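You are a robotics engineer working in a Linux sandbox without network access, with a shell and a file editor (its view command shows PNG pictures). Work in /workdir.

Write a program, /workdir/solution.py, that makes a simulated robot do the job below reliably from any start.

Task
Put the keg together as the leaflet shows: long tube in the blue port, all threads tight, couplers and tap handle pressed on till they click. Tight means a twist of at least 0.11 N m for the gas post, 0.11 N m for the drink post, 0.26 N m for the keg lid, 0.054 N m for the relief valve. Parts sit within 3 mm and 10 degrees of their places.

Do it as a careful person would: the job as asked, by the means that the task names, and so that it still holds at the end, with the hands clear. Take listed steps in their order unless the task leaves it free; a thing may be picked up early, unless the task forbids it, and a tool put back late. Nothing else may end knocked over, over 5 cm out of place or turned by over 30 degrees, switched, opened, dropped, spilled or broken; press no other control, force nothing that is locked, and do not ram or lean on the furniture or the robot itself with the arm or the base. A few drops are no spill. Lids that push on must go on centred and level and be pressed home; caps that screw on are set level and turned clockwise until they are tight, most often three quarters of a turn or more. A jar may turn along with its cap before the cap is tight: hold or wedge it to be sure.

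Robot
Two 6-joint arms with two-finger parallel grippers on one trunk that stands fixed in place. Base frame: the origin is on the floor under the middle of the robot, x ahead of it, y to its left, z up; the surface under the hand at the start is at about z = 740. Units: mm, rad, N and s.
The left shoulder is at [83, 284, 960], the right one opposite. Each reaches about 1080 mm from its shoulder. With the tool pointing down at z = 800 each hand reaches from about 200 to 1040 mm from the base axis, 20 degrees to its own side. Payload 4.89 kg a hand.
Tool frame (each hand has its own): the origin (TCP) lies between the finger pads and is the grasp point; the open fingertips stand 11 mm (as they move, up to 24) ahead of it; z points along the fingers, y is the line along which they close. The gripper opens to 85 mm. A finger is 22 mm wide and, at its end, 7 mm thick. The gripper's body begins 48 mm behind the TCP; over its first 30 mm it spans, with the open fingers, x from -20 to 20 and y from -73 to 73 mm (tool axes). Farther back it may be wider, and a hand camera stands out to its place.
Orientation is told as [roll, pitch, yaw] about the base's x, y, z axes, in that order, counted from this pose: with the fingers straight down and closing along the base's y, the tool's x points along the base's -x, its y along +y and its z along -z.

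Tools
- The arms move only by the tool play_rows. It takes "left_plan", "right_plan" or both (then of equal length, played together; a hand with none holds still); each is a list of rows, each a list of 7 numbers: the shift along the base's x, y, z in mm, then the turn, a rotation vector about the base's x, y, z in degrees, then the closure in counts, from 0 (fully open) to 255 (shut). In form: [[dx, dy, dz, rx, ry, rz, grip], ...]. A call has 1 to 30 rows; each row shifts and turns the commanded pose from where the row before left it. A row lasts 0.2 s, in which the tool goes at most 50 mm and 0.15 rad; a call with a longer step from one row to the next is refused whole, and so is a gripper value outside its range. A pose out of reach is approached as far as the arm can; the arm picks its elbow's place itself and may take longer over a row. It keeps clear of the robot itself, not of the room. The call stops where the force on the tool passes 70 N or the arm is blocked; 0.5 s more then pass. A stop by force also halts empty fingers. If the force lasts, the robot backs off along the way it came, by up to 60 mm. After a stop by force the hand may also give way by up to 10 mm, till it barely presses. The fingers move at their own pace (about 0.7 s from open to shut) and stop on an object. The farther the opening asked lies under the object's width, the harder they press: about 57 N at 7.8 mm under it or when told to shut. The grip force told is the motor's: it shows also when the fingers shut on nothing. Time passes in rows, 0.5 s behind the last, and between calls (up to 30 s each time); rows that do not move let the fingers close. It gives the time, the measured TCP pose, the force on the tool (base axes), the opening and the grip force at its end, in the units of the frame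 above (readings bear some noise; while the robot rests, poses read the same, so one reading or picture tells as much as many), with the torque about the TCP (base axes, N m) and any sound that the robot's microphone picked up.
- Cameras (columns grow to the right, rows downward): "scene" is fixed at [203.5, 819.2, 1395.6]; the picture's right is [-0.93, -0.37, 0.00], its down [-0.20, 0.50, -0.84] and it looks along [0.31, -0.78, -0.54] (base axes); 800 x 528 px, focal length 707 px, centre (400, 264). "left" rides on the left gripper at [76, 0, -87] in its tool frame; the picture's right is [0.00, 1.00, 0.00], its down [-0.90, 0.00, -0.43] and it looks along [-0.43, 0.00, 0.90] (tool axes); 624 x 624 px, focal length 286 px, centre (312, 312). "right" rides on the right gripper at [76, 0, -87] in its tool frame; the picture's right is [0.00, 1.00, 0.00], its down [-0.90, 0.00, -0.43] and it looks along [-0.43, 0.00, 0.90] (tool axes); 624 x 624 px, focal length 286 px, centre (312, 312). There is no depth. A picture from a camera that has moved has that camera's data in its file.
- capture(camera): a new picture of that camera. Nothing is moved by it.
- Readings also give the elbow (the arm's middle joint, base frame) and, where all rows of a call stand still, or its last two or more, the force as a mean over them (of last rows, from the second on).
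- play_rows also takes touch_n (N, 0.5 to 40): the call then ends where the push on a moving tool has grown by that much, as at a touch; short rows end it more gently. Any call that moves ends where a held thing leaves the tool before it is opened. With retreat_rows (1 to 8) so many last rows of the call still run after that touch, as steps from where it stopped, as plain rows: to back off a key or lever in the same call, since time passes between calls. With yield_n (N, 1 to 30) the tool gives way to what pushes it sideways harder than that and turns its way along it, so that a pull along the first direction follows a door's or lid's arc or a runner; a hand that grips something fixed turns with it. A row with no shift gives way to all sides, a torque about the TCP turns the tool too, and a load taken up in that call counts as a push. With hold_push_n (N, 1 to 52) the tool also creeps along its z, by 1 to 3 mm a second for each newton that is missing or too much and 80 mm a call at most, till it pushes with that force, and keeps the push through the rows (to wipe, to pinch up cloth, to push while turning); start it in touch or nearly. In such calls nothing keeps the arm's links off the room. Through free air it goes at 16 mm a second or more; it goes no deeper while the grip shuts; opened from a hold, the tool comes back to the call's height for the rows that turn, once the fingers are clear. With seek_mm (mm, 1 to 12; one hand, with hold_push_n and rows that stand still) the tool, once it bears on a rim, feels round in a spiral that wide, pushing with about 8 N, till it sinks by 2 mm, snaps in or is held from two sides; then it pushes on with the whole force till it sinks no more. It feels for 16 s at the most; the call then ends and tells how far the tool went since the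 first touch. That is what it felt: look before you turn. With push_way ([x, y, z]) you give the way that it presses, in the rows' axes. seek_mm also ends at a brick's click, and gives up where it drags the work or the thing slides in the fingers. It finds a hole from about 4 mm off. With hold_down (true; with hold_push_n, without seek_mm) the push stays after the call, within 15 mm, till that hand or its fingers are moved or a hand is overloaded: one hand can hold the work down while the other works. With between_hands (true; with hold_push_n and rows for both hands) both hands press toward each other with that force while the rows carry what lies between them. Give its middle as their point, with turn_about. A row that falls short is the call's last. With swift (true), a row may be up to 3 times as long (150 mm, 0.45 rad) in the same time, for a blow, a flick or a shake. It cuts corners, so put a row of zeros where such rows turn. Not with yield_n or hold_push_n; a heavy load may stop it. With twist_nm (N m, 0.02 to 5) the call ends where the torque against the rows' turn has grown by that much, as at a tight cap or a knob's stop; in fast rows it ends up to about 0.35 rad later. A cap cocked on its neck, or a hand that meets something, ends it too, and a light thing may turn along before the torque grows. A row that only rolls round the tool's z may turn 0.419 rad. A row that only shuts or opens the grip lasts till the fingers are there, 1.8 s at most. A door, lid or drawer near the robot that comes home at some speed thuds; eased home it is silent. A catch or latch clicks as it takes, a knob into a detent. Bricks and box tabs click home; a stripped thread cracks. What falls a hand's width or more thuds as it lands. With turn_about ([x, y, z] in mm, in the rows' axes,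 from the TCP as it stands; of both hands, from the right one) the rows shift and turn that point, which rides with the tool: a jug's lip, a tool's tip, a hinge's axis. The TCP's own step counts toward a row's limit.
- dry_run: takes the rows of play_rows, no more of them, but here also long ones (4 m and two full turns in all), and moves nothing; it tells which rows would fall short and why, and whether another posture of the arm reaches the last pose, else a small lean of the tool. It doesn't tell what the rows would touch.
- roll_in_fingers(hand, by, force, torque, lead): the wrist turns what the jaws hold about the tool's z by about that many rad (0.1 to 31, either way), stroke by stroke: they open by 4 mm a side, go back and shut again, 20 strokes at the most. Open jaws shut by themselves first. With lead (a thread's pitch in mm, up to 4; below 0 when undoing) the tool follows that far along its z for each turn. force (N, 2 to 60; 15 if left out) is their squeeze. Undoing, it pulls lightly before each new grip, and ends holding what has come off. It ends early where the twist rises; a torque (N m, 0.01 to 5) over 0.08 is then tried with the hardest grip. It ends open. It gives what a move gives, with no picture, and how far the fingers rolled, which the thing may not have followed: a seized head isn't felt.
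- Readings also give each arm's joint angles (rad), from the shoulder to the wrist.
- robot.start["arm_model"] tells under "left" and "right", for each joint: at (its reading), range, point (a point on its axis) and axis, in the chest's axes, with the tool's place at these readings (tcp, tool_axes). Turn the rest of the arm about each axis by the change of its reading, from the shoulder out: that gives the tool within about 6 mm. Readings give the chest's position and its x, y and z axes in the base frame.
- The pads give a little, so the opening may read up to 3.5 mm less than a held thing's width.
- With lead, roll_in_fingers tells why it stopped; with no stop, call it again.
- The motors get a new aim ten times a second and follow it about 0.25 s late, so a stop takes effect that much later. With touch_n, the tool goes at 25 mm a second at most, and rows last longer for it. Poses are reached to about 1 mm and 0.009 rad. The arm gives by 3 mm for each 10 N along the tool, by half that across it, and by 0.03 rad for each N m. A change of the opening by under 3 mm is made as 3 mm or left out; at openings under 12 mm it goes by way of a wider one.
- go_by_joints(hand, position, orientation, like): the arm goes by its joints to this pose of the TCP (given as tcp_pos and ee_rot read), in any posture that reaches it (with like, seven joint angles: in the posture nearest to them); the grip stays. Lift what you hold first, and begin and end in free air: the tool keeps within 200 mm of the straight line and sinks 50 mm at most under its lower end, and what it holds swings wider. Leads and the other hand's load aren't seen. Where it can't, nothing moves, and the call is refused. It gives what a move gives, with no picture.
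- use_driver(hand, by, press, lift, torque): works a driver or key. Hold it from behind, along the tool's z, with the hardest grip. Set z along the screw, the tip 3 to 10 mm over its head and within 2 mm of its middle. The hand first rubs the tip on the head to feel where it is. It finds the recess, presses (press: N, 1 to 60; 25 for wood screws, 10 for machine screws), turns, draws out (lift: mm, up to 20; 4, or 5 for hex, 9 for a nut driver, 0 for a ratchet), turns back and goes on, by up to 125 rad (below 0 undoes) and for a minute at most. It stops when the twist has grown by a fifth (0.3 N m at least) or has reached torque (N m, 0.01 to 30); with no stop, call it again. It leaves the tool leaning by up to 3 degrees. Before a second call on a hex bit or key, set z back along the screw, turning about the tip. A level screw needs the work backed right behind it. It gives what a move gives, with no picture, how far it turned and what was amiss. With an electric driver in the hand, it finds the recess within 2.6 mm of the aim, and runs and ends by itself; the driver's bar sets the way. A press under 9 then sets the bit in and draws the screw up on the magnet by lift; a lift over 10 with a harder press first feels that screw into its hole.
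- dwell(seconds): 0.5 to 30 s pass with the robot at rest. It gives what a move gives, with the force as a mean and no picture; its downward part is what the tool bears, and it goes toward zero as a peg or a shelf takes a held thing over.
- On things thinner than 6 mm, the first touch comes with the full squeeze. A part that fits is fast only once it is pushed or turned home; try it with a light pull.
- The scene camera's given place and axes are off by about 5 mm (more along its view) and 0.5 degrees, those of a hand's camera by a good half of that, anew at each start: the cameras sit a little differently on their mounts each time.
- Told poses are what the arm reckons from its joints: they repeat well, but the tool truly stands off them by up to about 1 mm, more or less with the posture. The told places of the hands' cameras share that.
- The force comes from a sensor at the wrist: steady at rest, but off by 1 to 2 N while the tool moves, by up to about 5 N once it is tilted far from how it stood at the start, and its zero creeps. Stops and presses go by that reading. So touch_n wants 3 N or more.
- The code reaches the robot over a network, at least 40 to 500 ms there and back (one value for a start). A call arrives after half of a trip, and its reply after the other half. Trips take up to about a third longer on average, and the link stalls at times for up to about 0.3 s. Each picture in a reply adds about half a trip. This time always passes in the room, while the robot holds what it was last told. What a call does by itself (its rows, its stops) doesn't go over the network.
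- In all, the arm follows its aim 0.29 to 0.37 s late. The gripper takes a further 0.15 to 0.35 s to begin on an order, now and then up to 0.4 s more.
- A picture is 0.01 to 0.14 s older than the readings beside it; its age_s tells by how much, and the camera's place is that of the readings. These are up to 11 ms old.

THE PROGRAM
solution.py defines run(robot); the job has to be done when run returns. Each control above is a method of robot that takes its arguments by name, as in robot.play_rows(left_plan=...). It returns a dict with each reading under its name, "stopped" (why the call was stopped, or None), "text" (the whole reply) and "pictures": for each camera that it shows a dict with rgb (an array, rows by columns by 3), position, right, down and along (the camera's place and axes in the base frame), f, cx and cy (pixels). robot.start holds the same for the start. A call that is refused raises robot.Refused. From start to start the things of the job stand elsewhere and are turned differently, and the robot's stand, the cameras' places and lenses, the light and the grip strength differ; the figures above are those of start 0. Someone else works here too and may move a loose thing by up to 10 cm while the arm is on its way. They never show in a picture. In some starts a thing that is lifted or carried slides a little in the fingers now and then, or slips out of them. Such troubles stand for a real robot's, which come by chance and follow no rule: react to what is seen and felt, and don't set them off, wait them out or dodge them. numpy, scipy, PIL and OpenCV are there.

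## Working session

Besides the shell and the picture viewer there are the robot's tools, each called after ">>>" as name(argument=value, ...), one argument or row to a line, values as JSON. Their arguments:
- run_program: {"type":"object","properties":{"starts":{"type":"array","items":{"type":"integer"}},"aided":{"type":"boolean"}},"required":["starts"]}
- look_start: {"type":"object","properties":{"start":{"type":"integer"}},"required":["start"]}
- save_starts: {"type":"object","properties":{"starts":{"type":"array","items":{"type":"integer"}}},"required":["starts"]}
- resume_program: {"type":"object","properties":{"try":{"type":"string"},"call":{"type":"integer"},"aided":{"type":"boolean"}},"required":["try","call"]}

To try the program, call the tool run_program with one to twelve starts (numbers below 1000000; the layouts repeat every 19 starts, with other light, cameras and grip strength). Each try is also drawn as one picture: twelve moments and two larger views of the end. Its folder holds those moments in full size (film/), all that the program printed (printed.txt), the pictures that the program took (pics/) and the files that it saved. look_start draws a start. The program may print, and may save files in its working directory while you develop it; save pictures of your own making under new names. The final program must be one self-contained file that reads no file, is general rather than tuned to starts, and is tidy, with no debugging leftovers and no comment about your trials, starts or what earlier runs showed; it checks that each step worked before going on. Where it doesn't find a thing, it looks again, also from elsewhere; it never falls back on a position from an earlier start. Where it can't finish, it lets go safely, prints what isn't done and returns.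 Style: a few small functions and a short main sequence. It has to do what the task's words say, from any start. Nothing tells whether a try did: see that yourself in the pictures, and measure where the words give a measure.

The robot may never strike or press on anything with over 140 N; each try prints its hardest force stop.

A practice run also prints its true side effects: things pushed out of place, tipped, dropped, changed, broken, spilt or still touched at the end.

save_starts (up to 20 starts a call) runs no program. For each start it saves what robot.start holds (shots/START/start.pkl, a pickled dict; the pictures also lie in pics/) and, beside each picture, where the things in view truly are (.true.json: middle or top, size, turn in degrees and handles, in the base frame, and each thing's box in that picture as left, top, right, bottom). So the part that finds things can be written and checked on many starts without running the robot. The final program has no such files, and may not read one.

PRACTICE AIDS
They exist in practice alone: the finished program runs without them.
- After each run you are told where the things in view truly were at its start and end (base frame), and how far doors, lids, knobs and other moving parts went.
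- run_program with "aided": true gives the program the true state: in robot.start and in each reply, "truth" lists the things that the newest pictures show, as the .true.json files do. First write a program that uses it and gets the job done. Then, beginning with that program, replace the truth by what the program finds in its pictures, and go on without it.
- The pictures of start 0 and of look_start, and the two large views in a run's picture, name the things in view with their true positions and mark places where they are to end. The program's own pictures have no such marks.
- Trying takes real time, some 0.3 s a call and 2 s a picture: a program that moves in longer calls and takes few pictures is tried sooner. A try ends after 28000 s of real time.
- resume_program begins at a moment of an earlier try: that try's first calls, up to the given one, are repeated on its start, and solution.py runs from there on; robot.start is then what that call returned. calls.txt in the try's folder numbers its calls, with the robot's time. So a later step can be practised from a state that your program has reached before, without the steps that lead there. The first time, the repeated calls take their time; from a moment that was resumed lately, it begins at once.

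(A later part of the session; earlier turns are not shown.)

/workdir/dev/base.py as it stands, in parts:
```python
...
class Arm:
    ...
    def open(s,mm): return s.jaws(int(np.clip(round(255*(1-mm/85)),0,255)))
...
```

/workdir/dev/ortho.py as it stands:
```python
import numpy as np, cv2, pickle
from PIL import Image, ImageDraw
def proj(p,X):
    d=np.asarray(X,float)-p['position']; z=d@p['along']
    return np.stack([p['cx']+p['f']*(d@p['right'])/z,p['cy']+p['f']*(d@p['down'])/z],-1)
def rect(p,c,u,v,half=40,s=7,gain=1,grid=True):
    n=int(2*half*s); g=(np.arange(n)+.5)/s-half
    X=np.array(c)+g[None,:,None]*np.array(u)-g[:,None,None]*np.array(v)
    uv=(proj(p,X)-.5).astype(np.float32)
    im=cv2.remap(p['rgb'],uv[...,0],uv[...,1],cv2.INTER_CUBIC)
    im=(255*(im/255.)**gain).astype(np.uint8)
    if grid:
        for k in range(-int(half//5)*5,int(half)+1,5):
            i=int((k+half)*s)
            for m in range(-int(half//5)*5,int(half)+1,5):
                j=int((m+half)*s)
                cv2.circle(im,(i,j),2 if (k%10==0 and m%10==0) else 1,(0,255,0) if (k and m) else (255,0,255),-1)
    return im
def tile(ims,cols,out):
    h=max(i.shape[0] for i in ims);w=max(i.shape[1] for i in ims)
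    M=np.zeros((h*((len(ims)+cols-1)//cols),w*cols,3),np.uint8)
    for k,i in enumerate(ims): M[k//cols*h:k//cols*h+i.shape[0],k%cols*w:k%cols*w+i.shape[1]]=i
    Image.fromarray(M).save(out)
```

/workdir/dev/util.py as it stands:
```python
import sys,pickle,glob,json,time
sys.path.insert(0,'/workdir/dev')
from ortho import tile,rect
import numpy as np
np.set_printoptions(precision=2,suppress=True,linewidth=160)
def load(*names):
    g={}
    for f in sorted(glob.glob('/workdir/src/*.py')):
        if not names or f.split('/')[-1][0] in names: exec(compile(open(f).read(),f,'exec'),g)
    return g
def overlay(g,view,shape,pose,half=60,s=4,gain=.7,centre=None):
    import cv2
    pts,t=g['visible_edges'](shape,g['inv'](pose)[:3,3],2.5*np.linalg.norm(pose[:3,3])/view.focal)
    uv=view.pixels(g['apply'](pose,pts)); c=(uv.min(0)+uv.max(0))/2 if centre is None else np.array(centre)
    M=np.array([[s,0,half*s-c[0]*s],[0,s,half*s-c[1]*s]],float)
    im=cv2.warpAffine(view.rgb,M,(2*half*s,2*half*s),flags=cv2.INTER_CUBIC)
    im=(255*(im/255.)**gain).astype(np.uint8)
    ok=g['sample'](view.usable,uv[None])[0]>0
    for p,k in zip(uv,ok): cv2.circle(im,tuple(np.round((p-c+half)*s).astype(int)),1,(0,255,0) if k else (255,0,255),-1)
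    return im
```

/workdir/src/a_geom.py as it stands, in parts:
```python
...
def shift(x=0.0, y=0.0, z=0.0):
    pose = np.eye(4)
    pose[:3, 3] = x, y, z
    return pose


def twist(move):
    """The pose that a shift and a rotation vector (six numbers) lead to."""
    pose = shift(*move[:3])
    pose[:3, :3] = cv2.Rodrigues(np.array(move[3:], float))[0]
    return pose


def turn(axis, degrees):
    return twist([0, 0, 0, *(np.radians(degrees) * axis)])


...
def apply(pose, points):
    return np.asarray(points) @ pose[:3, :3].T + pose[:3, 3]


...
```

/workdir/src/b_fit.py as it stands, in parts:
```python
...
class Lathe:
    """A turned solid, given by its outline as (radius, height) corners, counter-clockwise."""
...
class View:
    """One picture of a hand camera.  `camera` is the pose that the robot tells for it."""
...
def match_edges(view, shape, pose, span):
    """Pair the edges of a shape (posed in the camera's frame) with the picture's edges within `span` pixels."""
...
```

```bash
cd /workdir; cat > dev/t3.py <<'E'
from util import *
g=load('a','b'); globals().update(g)
from scipy.optimize import least_squares
s0=Lathe([(0,100),(84.3,100),(84.3,125),(24,125.5),(24,147.5),(20,146.5),(20,101),(0,101)]); s0.circles=[(84.3,124.7),(24.1,125.7),(24,147.8),(20,146.1)]
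S=[s0]
for sg in(1,-1):
    l=Lathe([(5.45,120),(7.95,120),(7.95,141.7),(5.45,142)],shift(62.7*sg)); l.circles=[(7.95,141.7),(5.45,142.1),(18.05,126)]; S.append(l)
for f in sorted(glob.glob('runs/008_*/data.pkl')):
    D,T=pickle.load(open(f,'rb')); k=[t for t in T if t['name']=='small keg'][0]
    for n in('left','right'):
        vs=[View(d[2]) for d in D if d[1]==n]
        for v in vs: v.usable[345:]=0; v.usable[:3]=0; v.usable[:,:3]=0; v.usable[:,-3:]=0
        K=shift(*k['centre'][:2],740)@turn(Z,k['yaw'])
        place=lambda x,v: inv(v.camera@twist(x[:6]))@K@twist([x[6],x[7],0,0,0,x[8]])
        x,sc=fit(S,vs,place,[3,3,3,.006,.006,.006,5,5,.05],spans=(12,10,8,6,4,3,2,1.5,1.5))
        M=[match_edges(v,S,place(x,v),2) for v in vs]
        def res(y,use):
            y=np.r_[y[:9],y[9:]*use]; o=[]
            for v,m in zip(vs,M):
                p=apply(place(y,v)@shift(0,0,y[11])@np.diag([1+y[12]]*3+[1]),m[0]); u=p[:,:2]/p[:,2:]
                uv=v.centre+v.focal*(1+y[9])*u*(1+y[10]*(u**2).sum(1,keepdims=True))
                o.append(((uv-m[2])*m[1]).sum(1)*m[3])
            return np.concatenate(o)
        for use in ([0,0,0,0],[1,1,0,1]):
            r=least_squares(res,np.r_[x,0,0,0,0],args=(np.array(use),),loss='cauchy',f_scale=.3,x_scale=[1,1,1,.003,.003,.003,1,1,.01,.01,.01,1,.01]); y=r.x
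            print(y[:3],np.degrees(y[3:6]),y[6:8],'f,k1,scale %',100*y[[9,10,12]],np.median(abs(r.fun)).round(3),end=' | ')
        print()
E
python3 dev/t3.py
```

```text
[-1.12 -0.01 -3.73] [-0.64  0.44  0.04] [0.43 0.51] f,k1,scale % [0. 0. 0.] 0.338 | [ 0.32  0.82 -1.85] [-0.19 -0.04 -0.05] [0.37 0.52] f,k1,scale % [ 0.55  0.08 -1.04] 0.181 | 
[-1.25 -1.95 -2.17] [-0.85 -0.41 -0.31] [ 0.05 -0.15] f,k1,scale % [0. 0. 0.] 0.301 | [-2.21 -1.55 -0.15] [-0.58 -0.09 -0.2 ] [ 0.05 -0.15] f,k1,scale % [ 0.14 -0.   -0.86] 0.177 | 
[-0.58  1.04  1.72] [-0.11  0.36  0.15] [ 0.64 -0.23] f,k1,scale % [0. 0. 0.] 0.246 | [0.31 0.86 3.54] [-0.02  0.07  0.01] [ 0.64 -0.23] f,k1,scale % [ 0.4   0.05 -0.89] 0.163 | 
[ 0.6   4.75 -4.28] [-0.4  -0.52  0.24] [0.42 1.38] f,k1,scale % [0. 0. 0.] 0.221 | [-0.18  4.71 -2.34] [-0.26 -0.27  0.37] [0.41 1.39] f,k1,scale % [ 0.31  0.03 -0.87] 0.161 | 
[ 2.3   2.71 -2.51] [-0.7   0.66 -0.09] [-0.41 -0.59] f,k1,scale % [0. 0. 0.] 0.288 | [3.05 3.08 0.17] [-0.4   0.39 -0.18] [-0.47 -0.58] f,k1,scale % [-0.05  0.02 -0.93] 0.174 | 
[ 4.14 -2.85 -7.74] [-0.55 -0.05  0.05] [1.05 0.34] f,k1,scale % [0. 0. 0.] 0.302 | [ 3.28 -2.58 -5.89] [-0.34  0.23  0.15] [1.06 0.37] f,k1,scale % [ 0.2   0.04 -0.87] 0.184 | 
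[ 0.6  -2.58 -4.96] [-0.23 -0.09  0.23] [0.15 0.19] f,k1,scale % [0. 0. 0.] 0.304 | [ 1.39 -2.11 -2.51] [ 0.07 -0.36  0.15] [0.1  0.23] f,k1,scale % [-0.    0.02 -0.93] 0.16 | 
[-1.16 -0.63 -0.96] [-0.23 -0.35  0.06] [-0.35 -0.09] f,k1,scale % [0. 0. 0.] 0.273 | [-2.06 -0.29  0.97] [ 0.02 -0.06  0.15] [-0.37 -0.09] f,k1,scale % [ 0.24 -0.   -0.85] 0.17 | 
[ 0.61 -1.84 -2.09] [-0.52  0.31  0.3 ] [-0.31  0.77] f,k1,scale % [0. 0. 0.] 0.293 | [ 1.47 -1.23 -0.04] [-0.18  0.01  0.21] [-0.31  0.77] f,k1,scale % [ 0.17  0.02 -0.88] 0.174 | 
[ 2.73 -0.89 -3.27] [-0.56 -0.57 -0.06] [-0.85 -1.12] f,k1,scale % [0. 0. 0.] 0.309 | [ 1.94 -0.49 -0.83] [-0.28 -0.31  0.08] [-0.87 -1.15] f,k1,scale % [-0.14 -0.12 -0.83] 0.186 | 
[-3.94  1.56 -0.81] [-0.53  0.46 -0.05] [-0.65 -0.29] f,k1,scale % [0. 0. 0.] 0.264 | [-2.97  1.84  1.17] [-0.3   0.14 -0.12] [-0.7 -0.3] f,k1,scale % [ 0.22 -0.05 -0.86] 0.144 | 
[-2.46 -1.24 -1.09] [-0.4  -0.08 -0.2 ] [0.48 0.25] f,k1,scale % [0. 0. 0.] 0.266 | [-3.05 -0.9   1.59] [-0.14  0.12 -0.08] [0.48 0.24] f,k1,scale % [-0.12 -0.06 -0.89] 0.164 | 
```

```bash
cd /workdir; cat > src/c_parts.py <<'E'

# ---------------------------------------------------------------- the keg and its parts (z runs up each part from its foot)

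def rod(start, end, radius):
    """A round bar between two points of a part's x-z plane."""
    (x0, z0), (x1, z1) = start, end
    length, lean = np.hypot(x1 - x0, z1 - z0), np.degrees(np.arctan2(x1 - x0, z1 - z0))
    return Lathe([(0, 0), (radius, 0), (radius, length), (0, length)], shift(x0, 0, z0) @ turn(Y, lean))


def tube(length):
    head = length - 10
    return [Lathe([(0, 0), (4, 0), (4, head), (7, head), (7, length), (5.3, length), (5.3, head + 2), (0, head + 2)])]


KEG_TOP, PORT_TOP, NECK_TOP, KEG_RADIUS = 125.0, 141.0, 147.0, 88.5
BLUE, RED = 62.1, -62.1                      # the ports' places along the keg's x
KEG = [Lathe([(0, 0), (87, 0), (87, 121), (83.5, KEG_TOP), (23.9, KEG_TOP), (23.9, NECK_TOP), (19.9, NECK_TOP - 1),
              (19.9, 0.5), (0, 0.5)])]
KEG += [Lathe([(5.4, 100), (7.9, 100), (7.9, PORT_TOP), (5.4, PORT_TOP)], shift(x), [(18, KEG_TOP)]) for x in (BLUE, RED)]
POPPET = [Lathe([(0, 0), (4.3, 0), (4.3, 22.5), (2.5, 22.5), (2.5, 27), (0, 27)], lines=[(4.3, 18.5)])]
POST = [Lathe([(9, 0), (12.4, 0), (12.4, 13), (10.2, 13), (10.2, 26.5), (8, 26.5), (8, 42), (4.5, 42), (4.5, 25), (9, 25)],
              lines=[(8, 34.5)])]
GASKET = [Lathe([(15.7, 0), (19.3, 0), (19.3, 7), (24, 7), (24, 10), (15.7, 10)])]
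LID = [Lathe([(25, 0), (28.5, 0), (28.5, 30), (4.8, 30), (4.8, 39), (0, 39), (0, 24), (25, 24)])]
VALVE = [Lathe([(5.8, 0), (10, 0), (10, 20), (2.6, 20), (2.6, 25), (0, 25), (0, 11), (5.8, 11)])]
COUPLER = [(9, 0), (15.4, 0), (15.4, 16), (12.5, 16), (12.5, 42), (10.5, 44)]
GAS_COUPLER = [Lathe(COUPLER + [(0, 44), (0, 18), (9, 18)]), rod((10, 33), (30.5, 33), 3.4)]
TAP_COUPLER = [Lathe(COUPLER + [(3, 44), (3, 55), (0, 55), (0, 18), (9, 18)]),
               rod((10, 32), (38, 32), 4.3), rod((39, 31), (46, 15), 4.1)]
HANDLE = [Lathe([(4, 0), (8.5, 0), (8.5, 13), (7.4, 21), (11, 49), (8, 52), (0, 52), (0, 12), (4, 12)])]

E
cat > dev/t4.py <<'E'
from util import *
g=load('a','b','c'); globals().update(g)
D=pickle.load(open('runs/007_start13/geo.pkl','rb'))
V=[View(d[1]) for d in D]
for v in V: v.usable[355:,:225]=0; v.usable[355:,400:]=0; v.usable[495:]=0
K=shift(431,61,740)@turn(Z,-81)
place=lambda x,v: inv(v.camera@twist(x[:6]))@K@twist([x[6],x[7],0,0,0,x[8]])
x,s=fit(KEG,V[14:20],place,[3,3,3,.006,.006,.006,5,5,.05],spans=(12,10,8,6,4,3,2,1.5,1.5)); print(x,s)
for v in V[:20]: v.camera=v.camera@twist(x[:6])
def lying(c,yaw,h,roll=0,tilt=90): return shift(*c)@turn(Z,yaw)@turn(Y,tilt)@turn(Z,roll)@shift(0,0,-h)
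ims=[]
for nm,S,idx,P,sp in (('tap',TAP_COUPLER,[0,1,2,3,4],lying((593,-17,755),-93,27,75,95),.15),('gas',GAS_COUPLER,[5,6,7],lying((586,94,754),2,22,-70,94),.15),
   ('handle',HANDLE,[8],lying((710,-5,750),-119,26,0,87),.02),('valve',VALVE,[9],lying((587,-197,750),172,12.5),.01),
   ('gasket',GASKET,[10,11],shift(666,-113,740),.001),('lid',LID,[12,13],shift(458,-167,740),.001),
   ('post',POST,[20,21],lying((569,302,751),-111,21,0,93),.02),('poppet',POPPET,[22,23],shift(513,286,740),.001),('long',tube(139),[26,27],shift(632,200,744),.001)):
    pl=lambda x,v: inv(v.camera)@shift(*x[:3])@P@twist([0,0,0,*x[3:]])
    x,s=fit(S,[V[i] for i in idx],pl,[5,5,1 if len(idx)>1 else .1,sp,sp,sp],spans=(12,10,8,6,4,3,2,1.5,1.5))
    Q=shift(*x[:3])@P@twist([0,0,0,*x[3:]]); print(nm,Q[:3,3],'axis',Q[:3,2],'x',Q[:3,0],round(s,2))
    for i in idx[:3] if nm=='tap' else idx[:2]: ims.append(overlay(g,V[i],S,pl(x,V[i]),80,3) if nm not in('poppet','valve','long') else overlay(g,V[i],S,pl(x,V[i]),40,6,centre=(312,312)))
tile(ims[:16],4,'view/a.png')
E
python3 dev/t4.py
```

```text
[-2.59  0.25  5.88  0.   -0.   -0.    0.6  -1.1  -0.01] 0.46596813119793434
tap [599.06   9.4  756.29] axis [-0.06 -1.   -0.07] x [ 0.95 -0.04 -0.31] 0.37
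gas [563.42  93.92 756.53] axis [ 1.    0.04 -0.07] x [ 0.01 -0.93 -0.38] 0.33
handle [723.15  16.13 748.65] axis [-0.49 -0.87  0.06] x [-0.03 -0.05 -1.  ] 0.3
valve [ 598.59 -198.87  750.  ] axis [-0.99  0.14  0.  ] x [-0.  0. -1.] 0.42
gasket [ 664.81 -113.95  740.17] axis [ 0. -0.  1.] x [ 1.  0. -0.] 0.56
lid [ 459.09 -168.19  738.34] axis [-0.  0.  1.] x [ 1. -0.  0.] 0.16
post [575.76 321.58 751.66] axis [-0.36 -0.93 -0.08] x [ 0.03  0.08 -1.  ] 0.29
poppet [512.7  285.55 740.67] axis [-0.  0.  1.] x [1. 0. 0.] 0.43
long [631.87 200.56 743.91] axis [-0.  0.  1.] x [1. 0. 0.] 0.49
```

View /workdir/view/a.png

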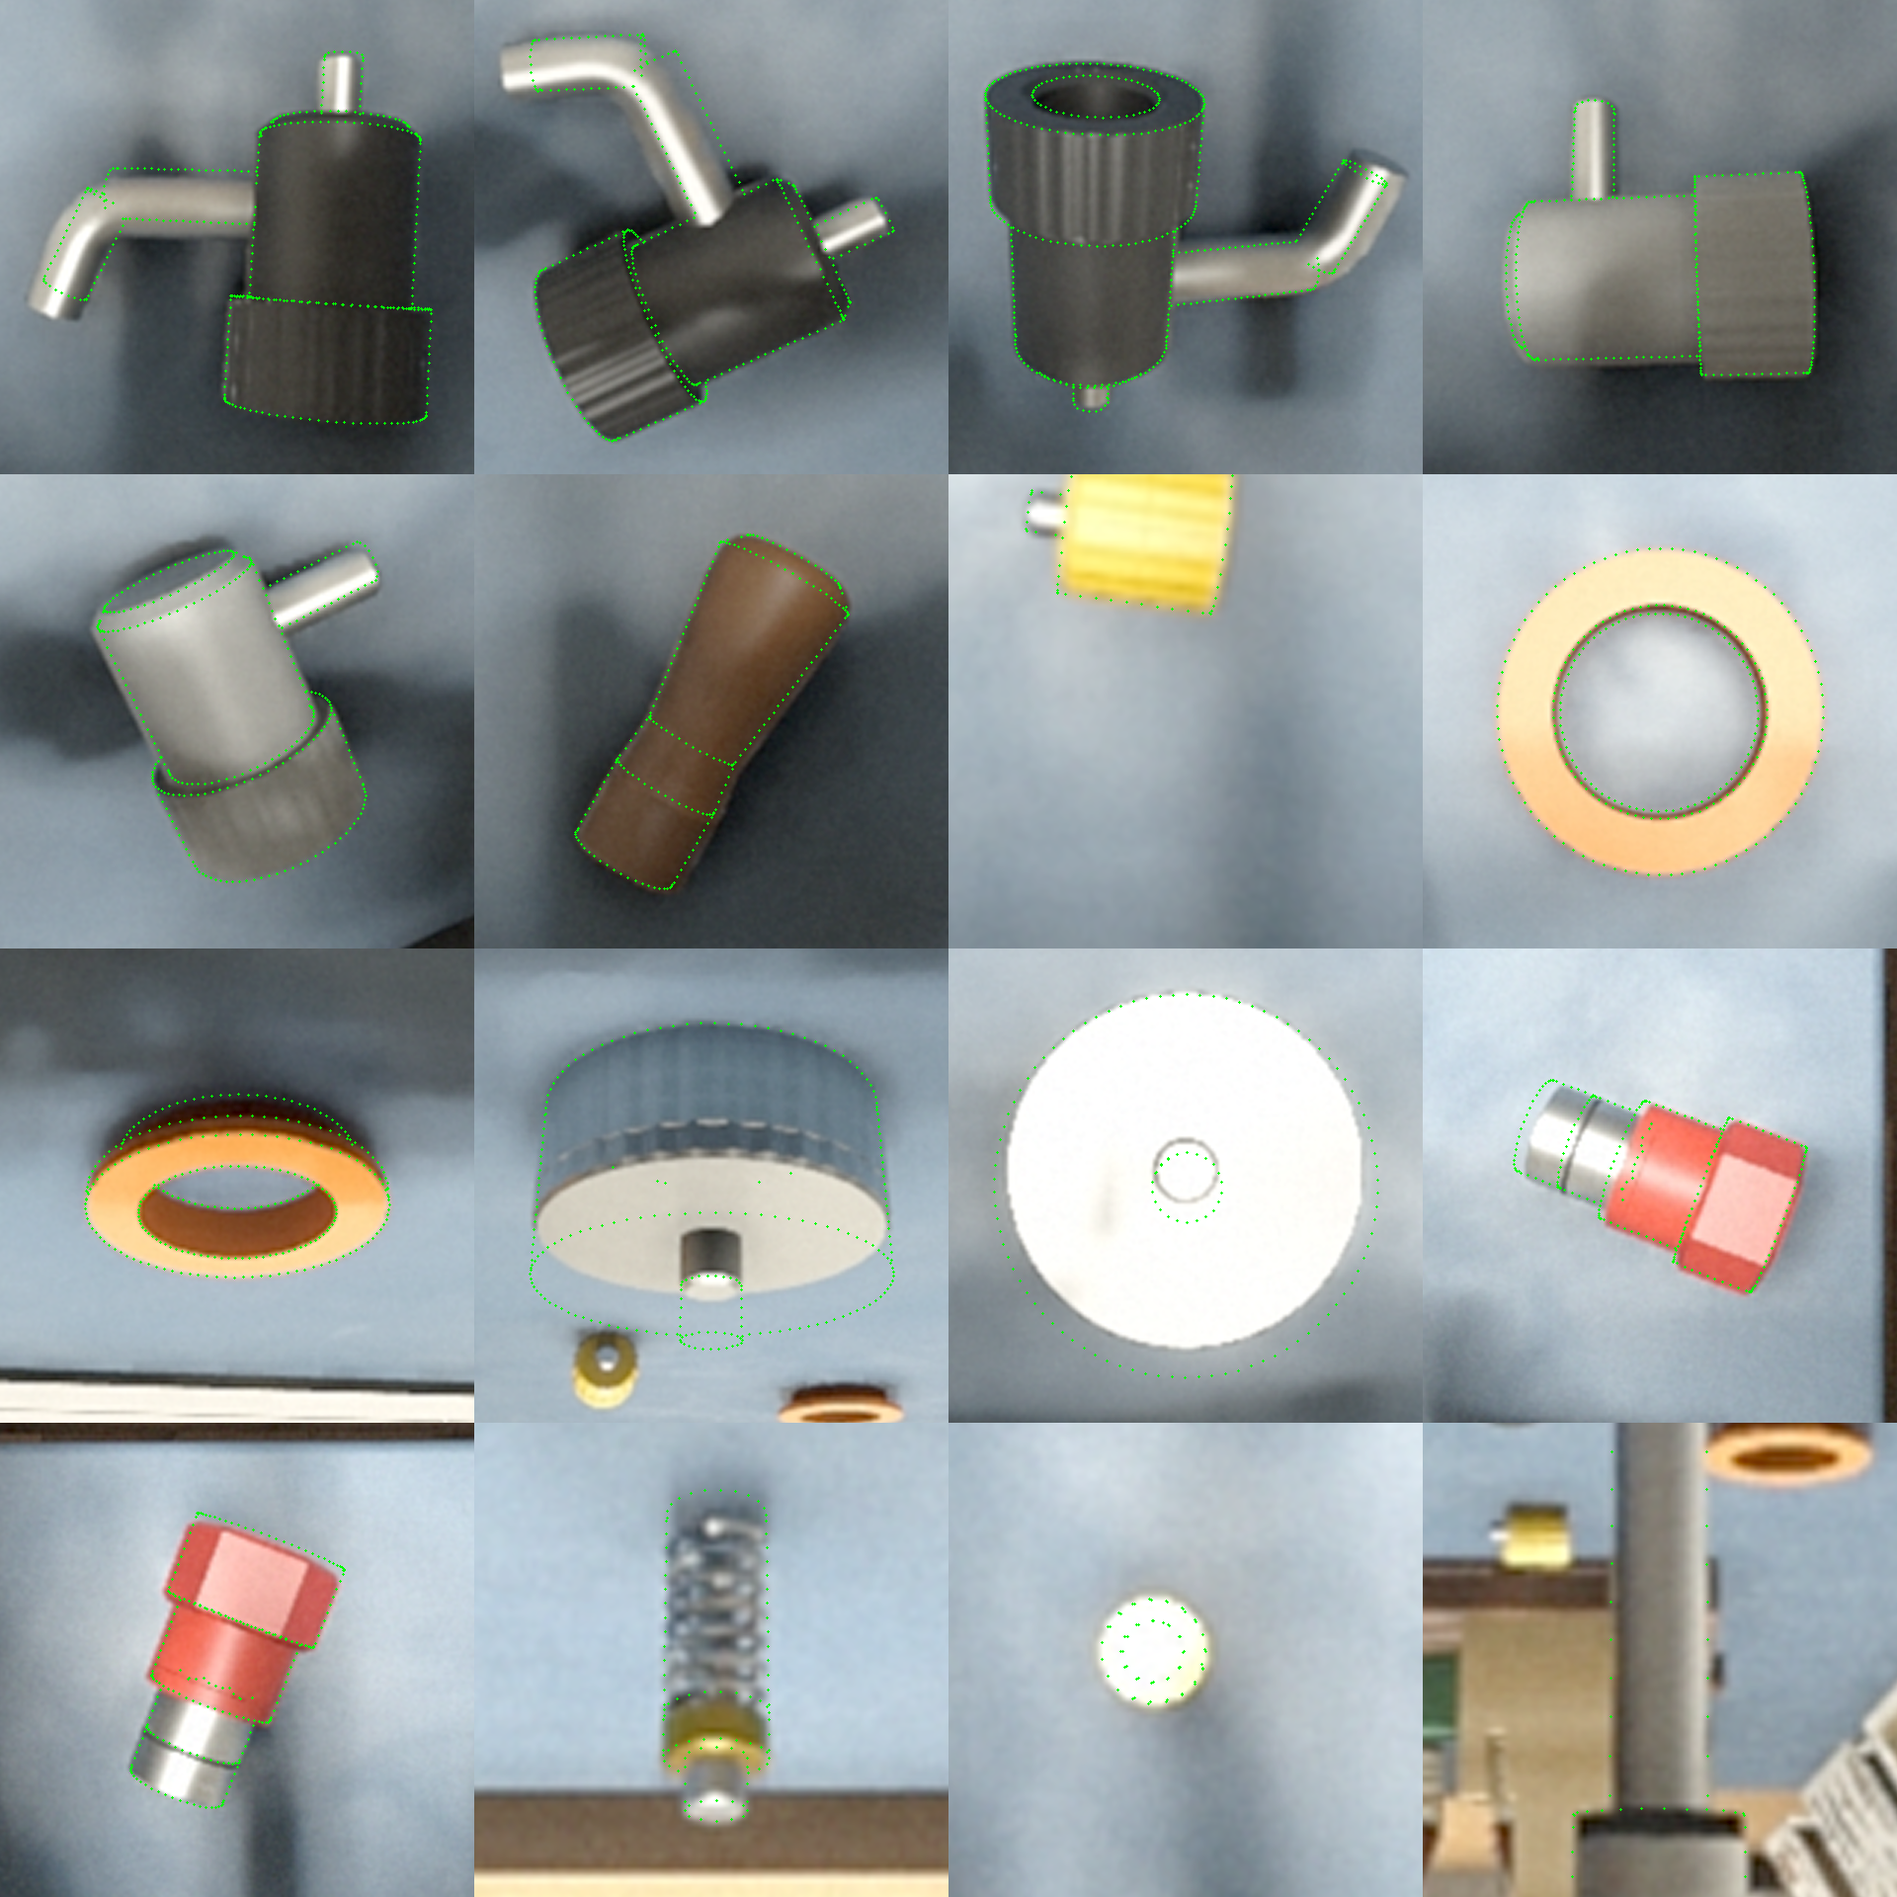

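```bash
cd /workdir; python3 - <<'E'
import re
s=open('src/c_parts.py').read()
s=s.replace("(28.5, 30), (4.8, 30), (4.8, 39), (0, 39), (0, 24), (25, 24)","(28.3, 22), (4.8, 22), (4.8, 30), (0, 30), (0, 17), (25, 17)")
s=s.replace("rod((10, 32), (38, 32), 4.3), rod((39, 31), (46, 15), 4.1)","rod((10, 30), (37, 30), 4.3), rod((40.5, 27), (47, 12.5), 4.2)")
s=s.replace("(12.5, 16), (12.5, 42)","(12.8, 16), (12.8, 42)")
open('src/c_parts.py','w').write(s)
E
cat > dev/t5.py <<'E'
from util import *
ims=[]
for s in range(6):
    D,T=pickle.load(open(f'runs/008_start{s}/data.pkl','rb'))
    for i in (2,9,10): ims.append(D[i][2]['rgb'][:350])
tile(ims,3,'view/a.png')
E
python3 dev/t5.py
```

```text
(no output)
```

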